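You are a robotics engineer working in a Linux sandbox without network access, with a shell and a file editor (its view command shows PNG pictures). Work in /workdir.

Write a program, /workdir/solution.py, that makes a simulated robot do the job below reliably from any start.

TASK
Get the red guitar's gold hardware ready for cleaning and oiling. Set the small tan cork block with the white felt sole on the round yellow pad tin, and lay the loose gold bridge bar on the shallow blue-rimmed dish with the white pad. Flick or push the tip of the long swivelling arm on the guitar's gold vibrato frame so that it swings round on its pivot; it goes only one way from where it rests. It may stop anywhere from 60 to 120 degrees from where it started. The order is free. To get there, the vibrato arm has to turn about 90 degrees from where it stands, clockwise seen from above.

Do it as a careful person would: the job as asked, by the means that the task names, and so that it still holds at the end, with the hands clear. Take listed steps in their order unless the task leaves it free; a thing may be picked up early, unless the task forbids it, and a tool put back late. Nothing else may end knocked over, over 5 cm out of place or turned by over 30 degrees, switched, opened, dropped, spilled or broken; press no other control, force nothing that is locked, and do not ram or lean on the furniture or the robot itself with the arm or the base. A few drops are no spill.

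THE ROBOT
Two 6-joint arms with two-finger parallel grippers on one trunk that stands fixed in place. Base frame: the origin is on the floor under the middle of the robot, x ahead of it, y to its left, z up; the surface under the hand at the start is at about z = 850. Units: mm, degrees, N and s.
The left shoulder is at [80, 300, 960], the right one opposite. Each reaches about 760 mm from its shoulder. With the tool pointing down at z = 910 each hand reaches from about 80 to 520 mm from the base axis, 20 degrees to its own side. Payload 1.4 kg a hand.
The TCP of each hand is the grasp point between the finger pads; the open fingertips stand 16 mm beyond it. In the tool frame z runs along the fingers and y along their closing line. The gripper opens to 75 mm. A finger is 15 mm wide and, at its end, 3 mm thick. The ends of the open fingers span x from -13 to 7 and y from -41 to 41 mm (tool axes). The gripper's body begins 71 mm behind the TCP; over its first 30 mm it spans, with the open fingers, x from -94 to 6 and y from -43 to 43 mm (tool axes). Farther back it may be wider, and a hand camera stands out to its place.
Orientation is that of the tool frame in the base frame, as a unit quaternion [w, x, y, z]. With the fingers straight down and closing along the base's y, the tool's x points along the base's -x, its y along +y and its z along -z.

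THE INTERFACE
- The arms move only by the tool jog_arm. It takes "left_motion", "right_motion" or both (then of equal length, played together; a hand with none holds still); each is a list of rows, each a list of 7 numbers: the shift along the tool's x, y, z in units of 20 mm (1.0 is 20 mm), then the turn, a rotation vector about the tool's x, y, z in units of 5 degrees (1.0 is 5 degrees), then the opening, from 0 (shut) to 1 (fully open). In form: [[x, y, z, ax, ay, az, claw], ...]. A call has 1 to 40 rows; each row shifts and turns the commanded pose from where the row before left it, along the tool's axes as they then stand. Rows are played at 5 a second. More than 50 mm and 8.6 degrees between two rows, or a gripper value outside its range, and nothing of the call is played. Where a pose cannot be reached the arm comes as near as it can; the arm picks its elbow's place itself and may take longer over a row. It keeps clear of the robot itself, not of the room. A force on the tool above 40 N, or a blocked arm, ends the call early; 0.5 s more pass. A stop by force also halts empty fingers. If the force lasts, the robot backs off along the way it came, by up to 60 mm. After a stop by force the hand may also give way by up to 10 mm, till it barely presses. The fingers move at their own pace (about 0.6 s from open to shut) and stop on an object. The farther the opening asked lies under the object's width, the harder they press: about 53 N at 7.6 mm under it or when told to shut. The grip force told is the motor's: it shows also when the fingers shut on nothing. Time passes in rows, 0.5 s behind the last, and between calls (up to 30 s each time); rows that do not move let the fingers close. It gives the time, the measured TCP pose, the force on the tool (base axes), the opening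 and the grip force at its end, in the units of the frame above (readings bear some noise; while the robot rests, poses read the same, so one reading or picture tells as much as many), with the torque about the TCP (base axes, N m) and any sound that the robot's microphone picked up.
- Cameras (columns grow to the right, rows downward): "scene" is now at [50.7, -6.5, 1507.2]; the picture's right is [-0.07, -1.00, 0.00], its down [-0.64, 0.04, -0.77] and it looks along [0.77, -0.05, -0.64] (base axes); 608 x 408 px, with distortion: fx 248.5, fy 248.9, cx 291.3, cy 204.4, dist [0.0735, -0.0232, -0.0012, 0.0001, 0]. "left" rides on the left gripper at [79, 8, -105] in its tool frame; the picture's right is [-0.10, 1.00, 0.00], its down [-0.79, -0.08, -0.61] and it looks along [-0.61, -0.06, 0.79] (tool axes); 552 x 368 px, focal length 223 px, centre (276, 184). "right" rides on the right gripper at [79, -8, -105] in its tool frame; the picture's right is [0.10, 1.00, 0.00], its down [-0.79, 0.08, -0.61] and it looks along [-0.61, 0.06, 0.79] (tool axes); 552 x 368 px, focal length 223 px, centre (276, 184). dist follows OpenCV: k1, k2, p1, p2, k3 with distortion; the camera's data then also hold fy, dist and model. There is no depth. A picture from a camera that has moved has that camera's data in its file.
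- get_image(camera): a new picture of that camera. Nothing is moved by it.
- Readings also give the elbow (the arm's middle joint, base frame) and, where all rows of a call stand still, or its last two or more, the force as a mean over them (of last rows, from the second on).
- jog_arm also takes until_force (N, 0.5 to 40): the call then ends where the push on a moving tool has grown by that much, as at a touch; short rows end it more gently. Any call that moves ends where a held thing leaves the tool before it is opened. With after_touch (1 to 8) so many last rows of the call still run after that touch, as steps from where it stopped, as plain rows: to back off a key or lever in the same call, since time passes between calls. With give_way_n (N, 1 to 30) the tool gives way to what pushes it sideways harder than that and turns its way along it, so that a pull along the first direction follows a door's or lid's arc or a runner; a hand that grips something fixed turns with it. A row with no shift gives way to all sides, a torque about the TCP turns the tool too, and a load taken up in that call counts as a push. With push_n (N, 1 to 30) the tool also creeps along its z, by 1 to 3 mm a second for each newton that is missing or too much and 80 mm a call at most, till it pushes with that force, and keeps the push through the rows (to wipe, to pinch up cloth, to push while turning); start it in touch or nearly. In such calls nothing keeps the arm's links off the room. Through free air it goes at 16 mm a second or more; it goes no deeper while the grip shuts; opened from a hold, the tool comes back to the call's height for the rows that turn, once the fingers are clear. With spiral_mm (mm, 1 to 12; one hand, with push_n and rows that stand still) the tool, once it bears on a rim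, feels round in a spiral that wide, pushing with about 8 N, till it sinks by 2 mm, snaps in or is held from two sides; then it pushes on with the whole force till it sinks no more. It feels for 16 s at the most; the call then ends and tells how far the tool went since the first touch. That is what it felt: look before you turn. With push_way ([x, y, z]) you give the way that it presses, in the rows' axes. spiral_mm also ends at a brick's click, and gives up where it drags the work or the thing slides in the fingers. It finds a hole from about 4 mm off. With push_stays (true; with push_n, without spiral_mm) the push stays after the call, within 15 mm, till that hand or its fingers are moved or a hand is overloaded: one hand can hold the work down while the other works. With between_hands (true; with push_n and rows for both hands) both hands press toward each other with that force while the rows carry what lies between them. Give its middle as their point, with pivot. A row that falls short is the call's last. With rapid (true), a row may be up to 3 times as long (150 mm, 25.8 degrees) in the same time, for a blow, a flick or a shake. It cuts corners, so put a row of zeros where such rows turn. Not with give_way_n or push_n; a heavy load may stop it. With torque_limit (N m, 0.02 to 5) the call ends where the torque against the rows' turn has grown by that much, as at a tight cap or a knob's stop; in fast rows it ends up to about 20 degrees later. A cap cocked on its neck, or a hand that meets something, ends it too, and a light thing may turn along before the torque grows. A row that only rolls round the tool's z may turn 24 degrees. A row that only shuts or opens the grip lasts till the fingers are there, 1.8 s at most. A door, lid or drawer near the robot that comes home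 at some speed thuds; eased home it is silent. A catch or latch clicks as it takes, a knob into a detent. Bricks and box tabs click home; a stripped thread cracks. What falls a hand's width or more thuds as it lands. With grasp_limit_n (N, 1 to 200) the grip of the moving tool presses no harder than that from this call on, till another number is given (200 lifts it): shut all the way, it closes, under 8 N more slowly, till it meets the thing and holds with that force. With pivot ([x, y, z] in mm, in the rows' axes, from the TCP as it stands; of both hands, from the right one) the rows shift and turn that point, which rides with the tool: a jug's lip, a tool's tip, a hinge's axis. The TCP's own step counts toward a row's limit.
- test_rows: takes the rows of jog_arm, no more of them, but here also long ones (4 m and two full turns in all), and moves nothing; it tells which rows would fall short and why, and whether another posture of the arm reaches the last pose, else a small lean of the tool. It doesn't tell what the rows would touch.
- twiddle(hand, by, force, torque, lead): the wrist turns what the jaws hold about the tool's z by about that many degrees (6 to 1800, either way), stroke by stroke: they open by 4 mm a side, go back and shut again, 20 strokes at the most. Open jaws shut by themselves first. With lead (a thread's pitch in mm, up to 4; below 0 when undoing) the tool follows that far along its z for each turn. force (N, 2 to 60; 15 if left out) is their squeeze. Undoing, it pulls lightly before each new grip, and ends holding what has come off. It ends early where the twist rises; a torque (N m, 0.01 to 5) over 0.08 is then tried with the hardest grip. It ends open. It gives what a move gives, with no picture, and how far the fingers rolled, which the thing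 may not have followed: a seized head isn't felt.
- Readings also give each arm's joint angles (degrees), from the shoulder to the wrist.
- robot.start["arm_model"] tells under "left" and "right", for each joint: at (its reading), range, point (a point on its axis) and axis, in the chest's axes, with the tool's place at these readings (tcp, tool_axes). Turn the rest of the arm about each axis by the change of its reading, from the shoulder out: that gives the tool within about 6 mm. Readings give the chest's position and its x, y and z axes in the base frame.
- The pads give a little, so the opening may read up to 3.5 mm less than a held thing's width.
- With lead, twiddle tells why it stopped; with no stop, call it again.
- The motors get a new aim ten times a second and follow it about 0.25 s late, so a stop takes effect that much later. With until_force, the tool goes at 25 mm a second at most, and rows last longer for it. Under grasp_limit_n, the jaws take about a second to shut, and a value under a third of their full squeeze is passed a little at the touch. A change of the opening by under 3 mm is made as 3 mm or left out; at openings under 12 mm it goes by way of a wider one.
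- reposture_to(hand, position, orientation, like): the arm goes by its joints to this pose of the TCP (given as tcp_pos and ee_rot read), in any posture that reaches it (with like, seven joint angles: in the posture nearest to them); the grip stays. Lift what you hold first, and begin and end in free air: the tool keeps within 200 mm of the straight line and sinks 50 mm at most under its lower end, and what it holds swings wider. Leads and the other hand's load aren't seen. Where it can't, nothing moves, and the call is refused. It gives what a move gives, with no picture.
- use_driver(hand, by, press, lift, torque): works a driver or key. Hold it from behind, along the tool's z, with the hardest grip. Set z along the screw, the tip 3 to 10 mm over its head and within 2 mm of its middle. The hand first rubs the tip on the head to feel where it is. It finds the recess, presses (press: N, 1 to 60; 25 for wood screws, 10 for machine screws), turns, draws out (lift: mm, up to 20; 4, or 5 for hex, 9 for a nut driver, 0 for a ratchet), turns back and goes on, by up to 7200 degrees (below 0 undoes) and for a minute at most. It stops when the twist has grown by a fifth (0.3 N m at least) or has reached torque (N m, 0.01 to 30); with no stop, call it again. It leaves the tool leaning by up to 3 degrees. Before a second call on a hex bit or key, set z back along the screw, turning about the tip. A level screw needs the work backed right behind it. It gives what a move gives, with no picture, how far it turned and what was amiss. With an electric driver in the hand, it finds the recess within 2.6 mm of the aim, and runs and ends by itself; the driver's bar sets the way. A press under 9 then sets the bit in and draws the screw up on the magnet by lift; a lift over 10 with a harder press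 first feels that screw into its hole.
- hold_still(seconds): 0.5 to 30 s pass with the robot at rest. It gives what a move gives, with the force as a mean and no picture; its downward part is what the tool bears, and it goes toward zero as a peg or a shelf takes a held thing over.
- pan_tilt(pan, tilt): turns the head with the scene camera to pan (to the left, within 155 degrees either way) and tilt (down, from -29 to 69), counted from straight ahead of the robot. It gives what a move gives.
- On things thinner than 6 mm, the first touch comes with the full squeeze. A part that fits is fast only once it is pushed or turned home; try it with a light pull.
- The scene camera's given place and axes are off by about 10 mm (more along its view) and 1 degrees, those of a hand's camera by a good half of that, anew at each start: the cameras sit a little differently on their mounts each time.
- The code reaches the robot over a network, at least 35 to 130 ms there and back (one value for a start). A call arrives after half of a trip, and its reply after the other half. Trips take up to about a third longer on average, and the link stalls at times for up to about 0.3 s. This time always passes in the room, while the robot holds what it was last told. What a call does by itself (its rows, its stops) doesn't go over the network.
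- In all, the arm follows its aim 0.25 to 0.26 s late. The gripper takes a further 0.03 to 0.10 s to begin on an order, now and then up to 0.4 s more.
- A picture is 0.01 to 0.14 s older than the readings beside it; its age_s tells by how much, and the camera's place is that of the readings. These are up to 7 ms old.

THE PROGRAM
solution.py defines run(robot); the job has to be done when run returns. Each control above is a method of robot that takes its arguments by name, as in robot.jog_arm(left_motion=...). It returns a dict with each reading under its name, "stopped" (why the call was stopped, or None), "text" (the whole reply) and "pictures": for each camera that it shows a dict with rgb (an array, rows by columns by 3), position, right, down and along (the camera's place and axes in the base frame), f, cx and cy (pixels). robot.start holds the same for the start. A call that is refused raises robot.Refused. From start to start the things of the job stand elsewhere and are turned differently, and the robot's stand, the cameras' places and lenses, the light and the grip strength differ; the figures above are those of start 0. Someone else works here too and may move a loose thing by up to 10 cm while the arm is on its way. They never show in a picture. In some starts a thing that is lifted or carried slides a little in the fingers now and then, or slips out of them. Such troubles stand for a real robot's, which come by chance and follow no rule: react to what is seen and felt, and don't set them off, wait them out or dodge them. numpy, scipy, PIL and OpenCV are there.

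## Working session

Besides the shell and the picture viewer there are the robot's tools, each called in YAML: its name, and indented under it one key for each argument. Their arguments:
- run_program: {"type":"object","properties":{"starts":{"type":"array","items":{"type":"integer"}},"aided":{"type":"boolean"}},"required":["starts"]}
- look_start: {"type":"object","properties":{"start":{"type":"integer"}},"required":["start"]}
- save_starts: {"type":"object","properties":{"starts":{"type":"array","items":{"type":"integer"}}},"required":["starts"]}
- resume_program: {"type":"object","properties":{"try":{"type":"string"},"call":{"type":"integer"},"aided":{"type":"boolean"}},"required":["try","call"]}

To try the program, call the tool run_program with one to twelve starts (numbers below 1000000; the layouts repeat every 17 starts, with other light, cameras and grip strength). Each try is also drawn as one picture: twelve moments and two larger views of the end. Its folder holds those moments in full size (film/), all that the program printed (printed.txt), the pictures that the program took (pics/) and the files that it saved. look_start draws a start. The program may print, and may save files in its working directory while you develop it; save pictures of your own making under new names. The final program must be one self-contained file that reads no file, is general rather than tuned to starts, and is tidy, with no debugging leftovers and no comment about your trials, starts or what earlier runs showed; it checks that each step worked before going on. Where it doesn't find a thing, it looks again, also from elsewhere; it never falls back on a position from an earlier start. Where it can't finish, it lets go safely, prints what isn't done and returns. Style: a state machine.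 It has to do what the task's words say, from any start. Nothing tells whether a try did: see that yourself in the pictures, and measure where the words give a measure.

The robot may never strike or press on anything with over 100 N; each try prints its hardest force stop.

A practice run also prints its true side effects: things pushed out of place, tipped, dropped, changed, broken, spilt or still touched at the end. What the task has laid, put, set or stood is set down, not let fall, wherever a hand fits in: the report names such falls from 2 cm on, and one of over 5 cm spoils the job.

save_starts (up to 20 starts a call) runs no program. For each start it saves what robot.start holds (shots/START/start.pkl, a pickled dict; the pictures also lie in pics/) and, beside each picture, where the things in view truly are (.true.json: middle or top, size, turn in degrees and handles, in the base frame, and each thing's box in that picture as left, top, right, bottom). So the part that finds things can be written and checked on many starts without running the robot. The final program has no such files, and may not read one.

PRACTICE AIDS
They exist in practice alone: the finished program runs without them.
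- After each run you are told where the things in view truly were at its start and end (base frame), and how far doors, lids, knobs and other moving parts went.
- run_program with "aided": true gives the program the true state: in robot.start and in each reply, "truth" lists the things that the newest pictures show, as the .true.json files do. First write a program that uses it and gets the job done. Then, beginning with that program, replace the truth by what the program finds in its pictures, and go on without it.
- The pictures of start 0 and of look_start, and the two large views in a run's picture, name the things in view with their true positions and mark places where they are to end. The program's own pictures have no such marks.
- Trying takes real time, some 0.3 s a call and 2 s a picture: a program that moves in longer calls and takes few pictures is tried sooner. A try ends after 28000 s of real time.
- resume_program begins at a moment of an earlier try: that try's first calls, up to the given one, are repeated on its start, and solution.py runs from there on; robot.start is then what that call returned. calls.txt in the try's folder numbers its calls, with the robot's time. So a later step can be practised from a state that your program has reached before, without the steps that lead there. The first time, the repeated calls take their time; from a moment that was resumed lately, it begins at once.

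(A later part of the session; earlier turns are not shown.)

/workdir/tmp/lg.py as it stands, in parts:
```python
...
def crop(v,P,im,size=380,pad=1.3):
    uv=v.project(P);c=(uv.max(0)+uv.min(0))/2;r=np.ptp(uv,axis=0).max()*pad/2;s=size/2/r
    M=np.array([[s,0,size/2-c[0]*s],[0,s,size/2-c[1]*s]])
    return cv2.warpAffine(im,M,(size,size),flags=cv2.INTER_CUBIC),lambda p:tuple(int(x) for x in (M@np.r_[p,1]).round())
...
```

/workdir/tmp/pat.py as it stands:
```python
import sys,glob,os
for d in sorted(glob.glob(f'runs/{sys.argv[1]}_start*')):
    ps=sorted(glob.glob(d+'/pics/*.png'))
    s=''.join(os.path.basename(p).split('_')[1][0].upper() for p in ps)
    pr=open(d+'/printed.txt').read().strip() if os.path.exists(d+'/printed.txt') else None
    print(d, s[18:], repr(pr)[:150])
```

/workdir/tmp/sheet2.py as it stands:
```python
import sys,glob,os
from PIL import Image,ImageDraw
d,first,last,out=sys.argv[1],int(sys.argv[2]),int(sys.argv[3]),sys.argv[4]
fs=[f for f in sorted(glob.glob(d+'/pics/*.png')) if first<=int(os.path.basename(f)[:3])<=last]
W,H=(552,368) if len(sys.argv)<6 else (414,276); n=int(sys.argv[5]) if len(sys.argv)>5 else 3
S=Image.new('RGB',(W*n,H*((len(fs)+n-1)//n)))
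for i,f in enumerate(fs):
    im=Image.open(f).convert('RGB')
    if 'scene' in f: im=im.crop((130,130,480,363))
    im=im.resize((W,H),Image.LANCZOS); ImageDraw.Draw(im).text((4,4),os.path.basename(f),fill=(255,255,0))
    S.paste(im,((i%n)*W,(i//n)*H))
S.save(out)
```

```bash
cd /workdir; python3 tmp/pat.py 036; for r in 036_start693917 036_start706702 036_start745063 036_start604417 036_start719490; do echo $r; ls runs/$r/pics/*.png | sed 's#.*/##' | tail -n +19 | tr '\n' ' '; echo; done
```

```text
runs/036_start604417 SLLLLSLLLLSLLLSRRRRS ''
runs/036_start617203 SLLLLSLLLSRRRSS ''
runs/036_start629988 SRRRRSLLLLSLLLSLLLSRRRS ''
runs/036_start642776 SRRRRSLLLLSLLLSRRRS ''
runs/036_start655561 SRRRRSLLLLSRRSLLLSRRRS ''
runs/036_start668349 SLLLLSLLLSRRRS ''
runs/036_start681130 SLLLLSLLLSRRRSS ''
runs/036_start693917 SLLLLSLLSLLLSRRRS ''
runs/036_start706702 SLLLLSLLSLLLSRRRS ''
runs/036_start719490 SLLLLSLLLSRRRS ''
runs/036_start732271 SRRRRSLLLLSLLLSRRRS ''
runs/036_start745063 SLLLLSLLLLLSLLLSRRRS ''
036_start693917
045_scene.png 048_left.png 050_left.png 116_left.png 119_left.png 122_scene.png 124_left.png 126_left.png 143_scene.png 145_left.png 147_left.png 153_left.png 162_scene.png 164_right.png 169_right.png 176_right.png 185_scene.png 
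036_start706702
045_scene.png 048_left.png 050_left.png 105_left.png 107_left.png 111_scene.png 113_left.png 115_left.png 128_scene.png 130_left.png 132_left.png 141_left.png 153_scene.png 155_right.png 157_right.png 165_right.png 174_scene.png 
036_start745063
045_scene.png 048_left.png 050_left.png 099_left.png 101_left.png 105_scene.png 107_left.png 109_left.png 114_left.png 116_left.png 119_left.png 122_scene.png 124_left.png 126_left.png 134_left.png 143_scene.png 145_right.png 147_right.png 155_right.png 165_scene.png 
036_start604417
045_scene.png 048_left.png 050_left.png 122_left.png 124_left.png 128_scene.png 130_left.png 132_left.png 152_left.png 155_left.png 158_scene.png 160_left.png 164_left.png 171_left.png 180_scene.png 182_right.png 184_right.png 187_right.png 194_right.png 205_scene.png 
036_start719490
045_scene.png 048_left.png 050_left.png 116_left.png 119_left.png 122_scene.png 124_left.png 128_left.png 134_left.png 146_scene.png 148_right.png 150_right.png 156_right.png 165_scene.png 
```

```bash
cd /workdir; python3 tmp/sheet2.py runs/036_start693917 122 162 tmp/a.png 4; python3 tmp/sheet2.py runs/036_start706702 111 153 tmp/b.png 4; python3 tmp/sheet2.py runs/036_start745063 105 143 tmp/c.png 4
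```

```text
(no output)
```

View /workdir/tmp/a.png

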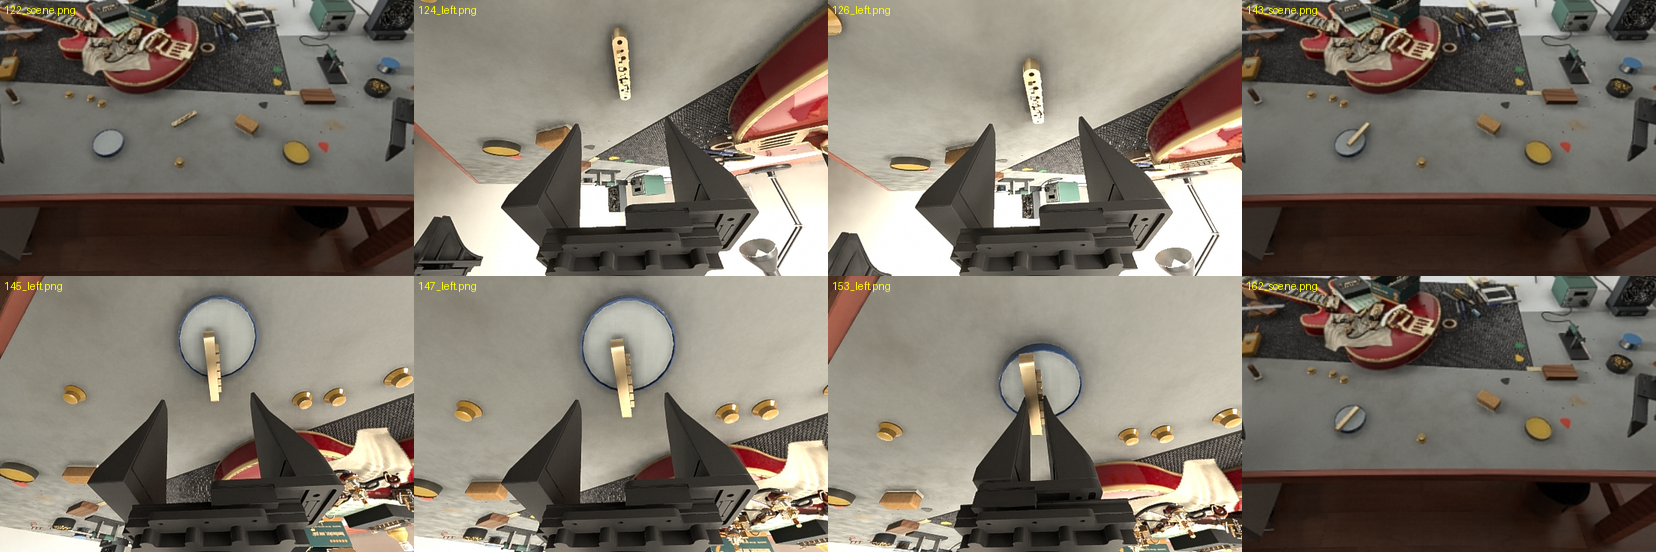

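View /workdir/tmp/b.png

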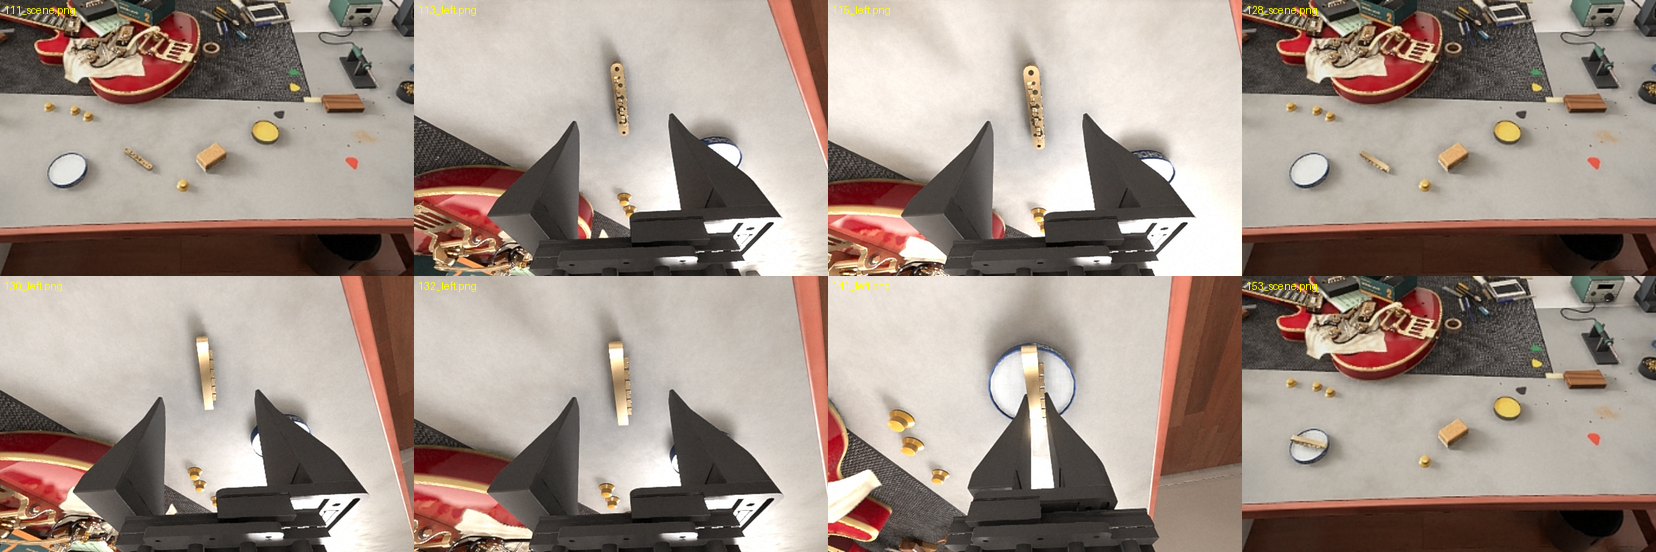

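View /workdir/tmp/c.png

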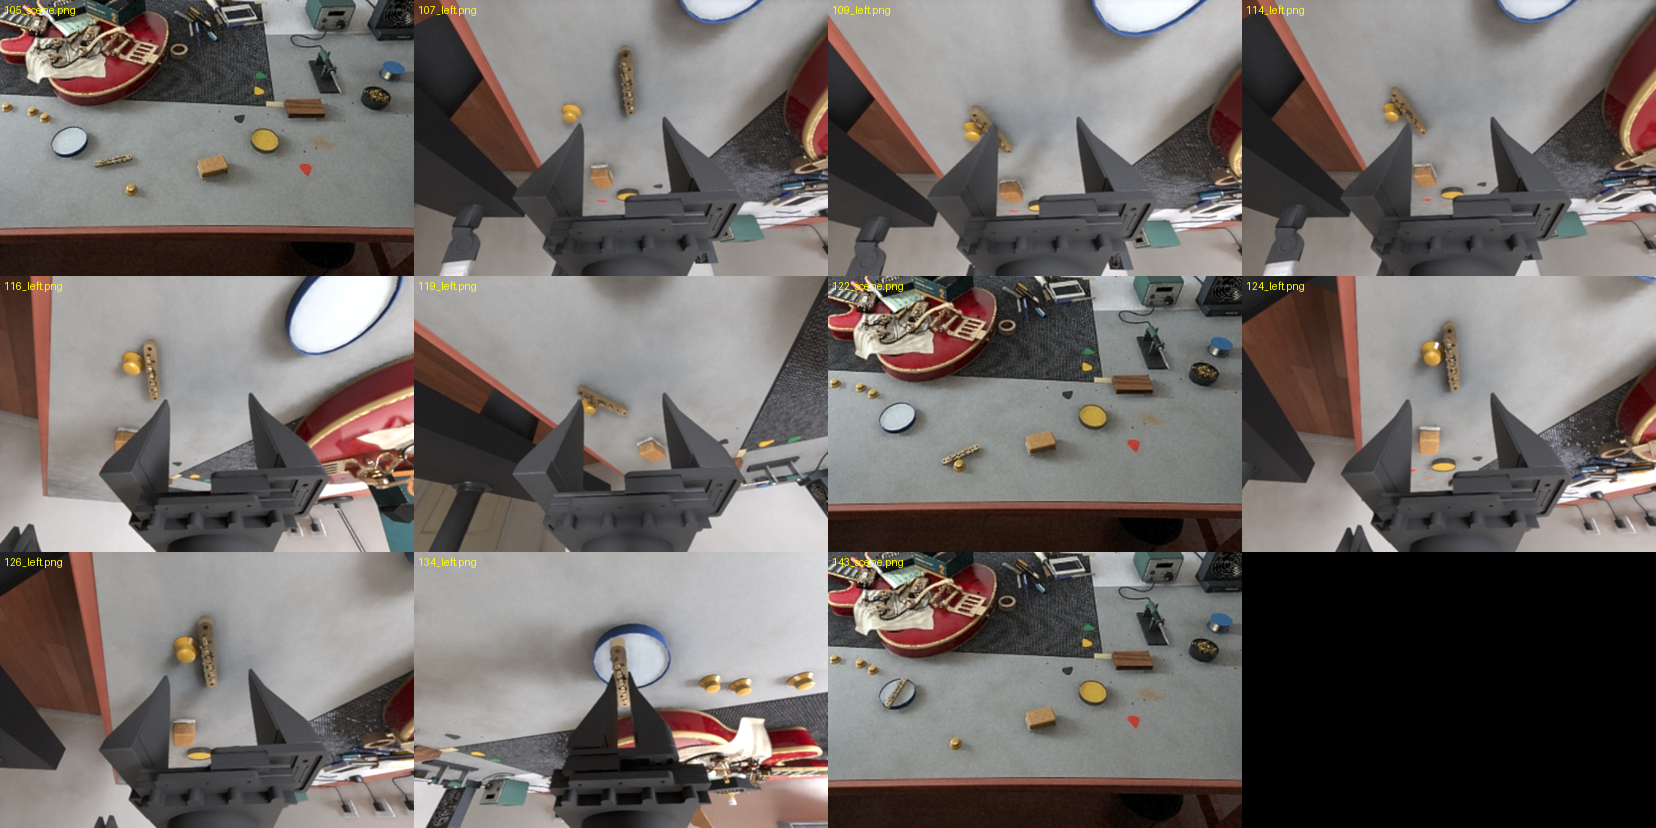

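```bash
cd /workdir; for r in 036_start629988 034_start300179 034_start300017; do echo $r; ls runs/$r/pics/*.png | sed 's#.*/##' | tail -n +19 | tr '\n' ' '; echo; done
cat > tmp/sheet3.py <<'E'
import sys,glob,os
from PIL import Image,ImageDraw
out=sys.argv[1]; fs=[]
for spec in sys.argv[2:]:
    d,a,b=spec.split(':')
    fs+= sorted(glob.glob('runs/'+d+'/pics/*.png'))[18:][int(a):int(b)]
W,H,n=330,220,5
S=Image.new('RGB',(W*n,H*((len(fs)+n-1)//n)))
for i,f in enumerate(fs):
    im=Image.open(f).convert('RGB')
    if 'scene' in f: im=im.crop((130,130,480,363))
    im=im.resize((W,H),Image.LANCZOS); ImageDraw.Draw(im).text((4,4),f.split('/')[1][9:]+' '+os.path.basename(f),fill=(255,255,0))
    S.paste(im,((i%n)*W,(i//n)*H))
S.save(out)
E
python3 tmp/sheet3.py tmp/a.png 036_start629988:10:20 034_start300179:10:20
```

```text
036_start629988
045_scene.png 048_right.png 050_right.png 086_right.png 088_right.png 092_scene.png 094_left.png 097_left.png 116_left.png 118_left.png 122_scene.png 124_left.png 126_left.png 129_left.png 132_scene.png 134_left.png 136_left.png 143_left.png 153_scene.png 155_right.png 157_right.png 163_right.png 174_scene.png 
034_start300179
045_scene.png 048_right.png 050_right.png 083_right.png 085_right.png 089_scene.png 091_left.png 094_left.png 112_left.png 114_left.png 117_scene.png 119_left.png 121_left.png 126_left.png 128_left.png 130_left.png 132_left.png 139_left.png 149_scene.png 151_right.png 153_right.png 159_right.png 169_scene.png 
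034_start300017
045_scene.png 048_left.png 050_left.png 095_left.png 097_left.png 101_scene.png 103_left.png 105_left.png 110_left.png 112_left.png 115_left.png 118_left.png 125_left.png 134_scene.png 136_right.png 138_right.png 145_right.png 154_scene.png 
```

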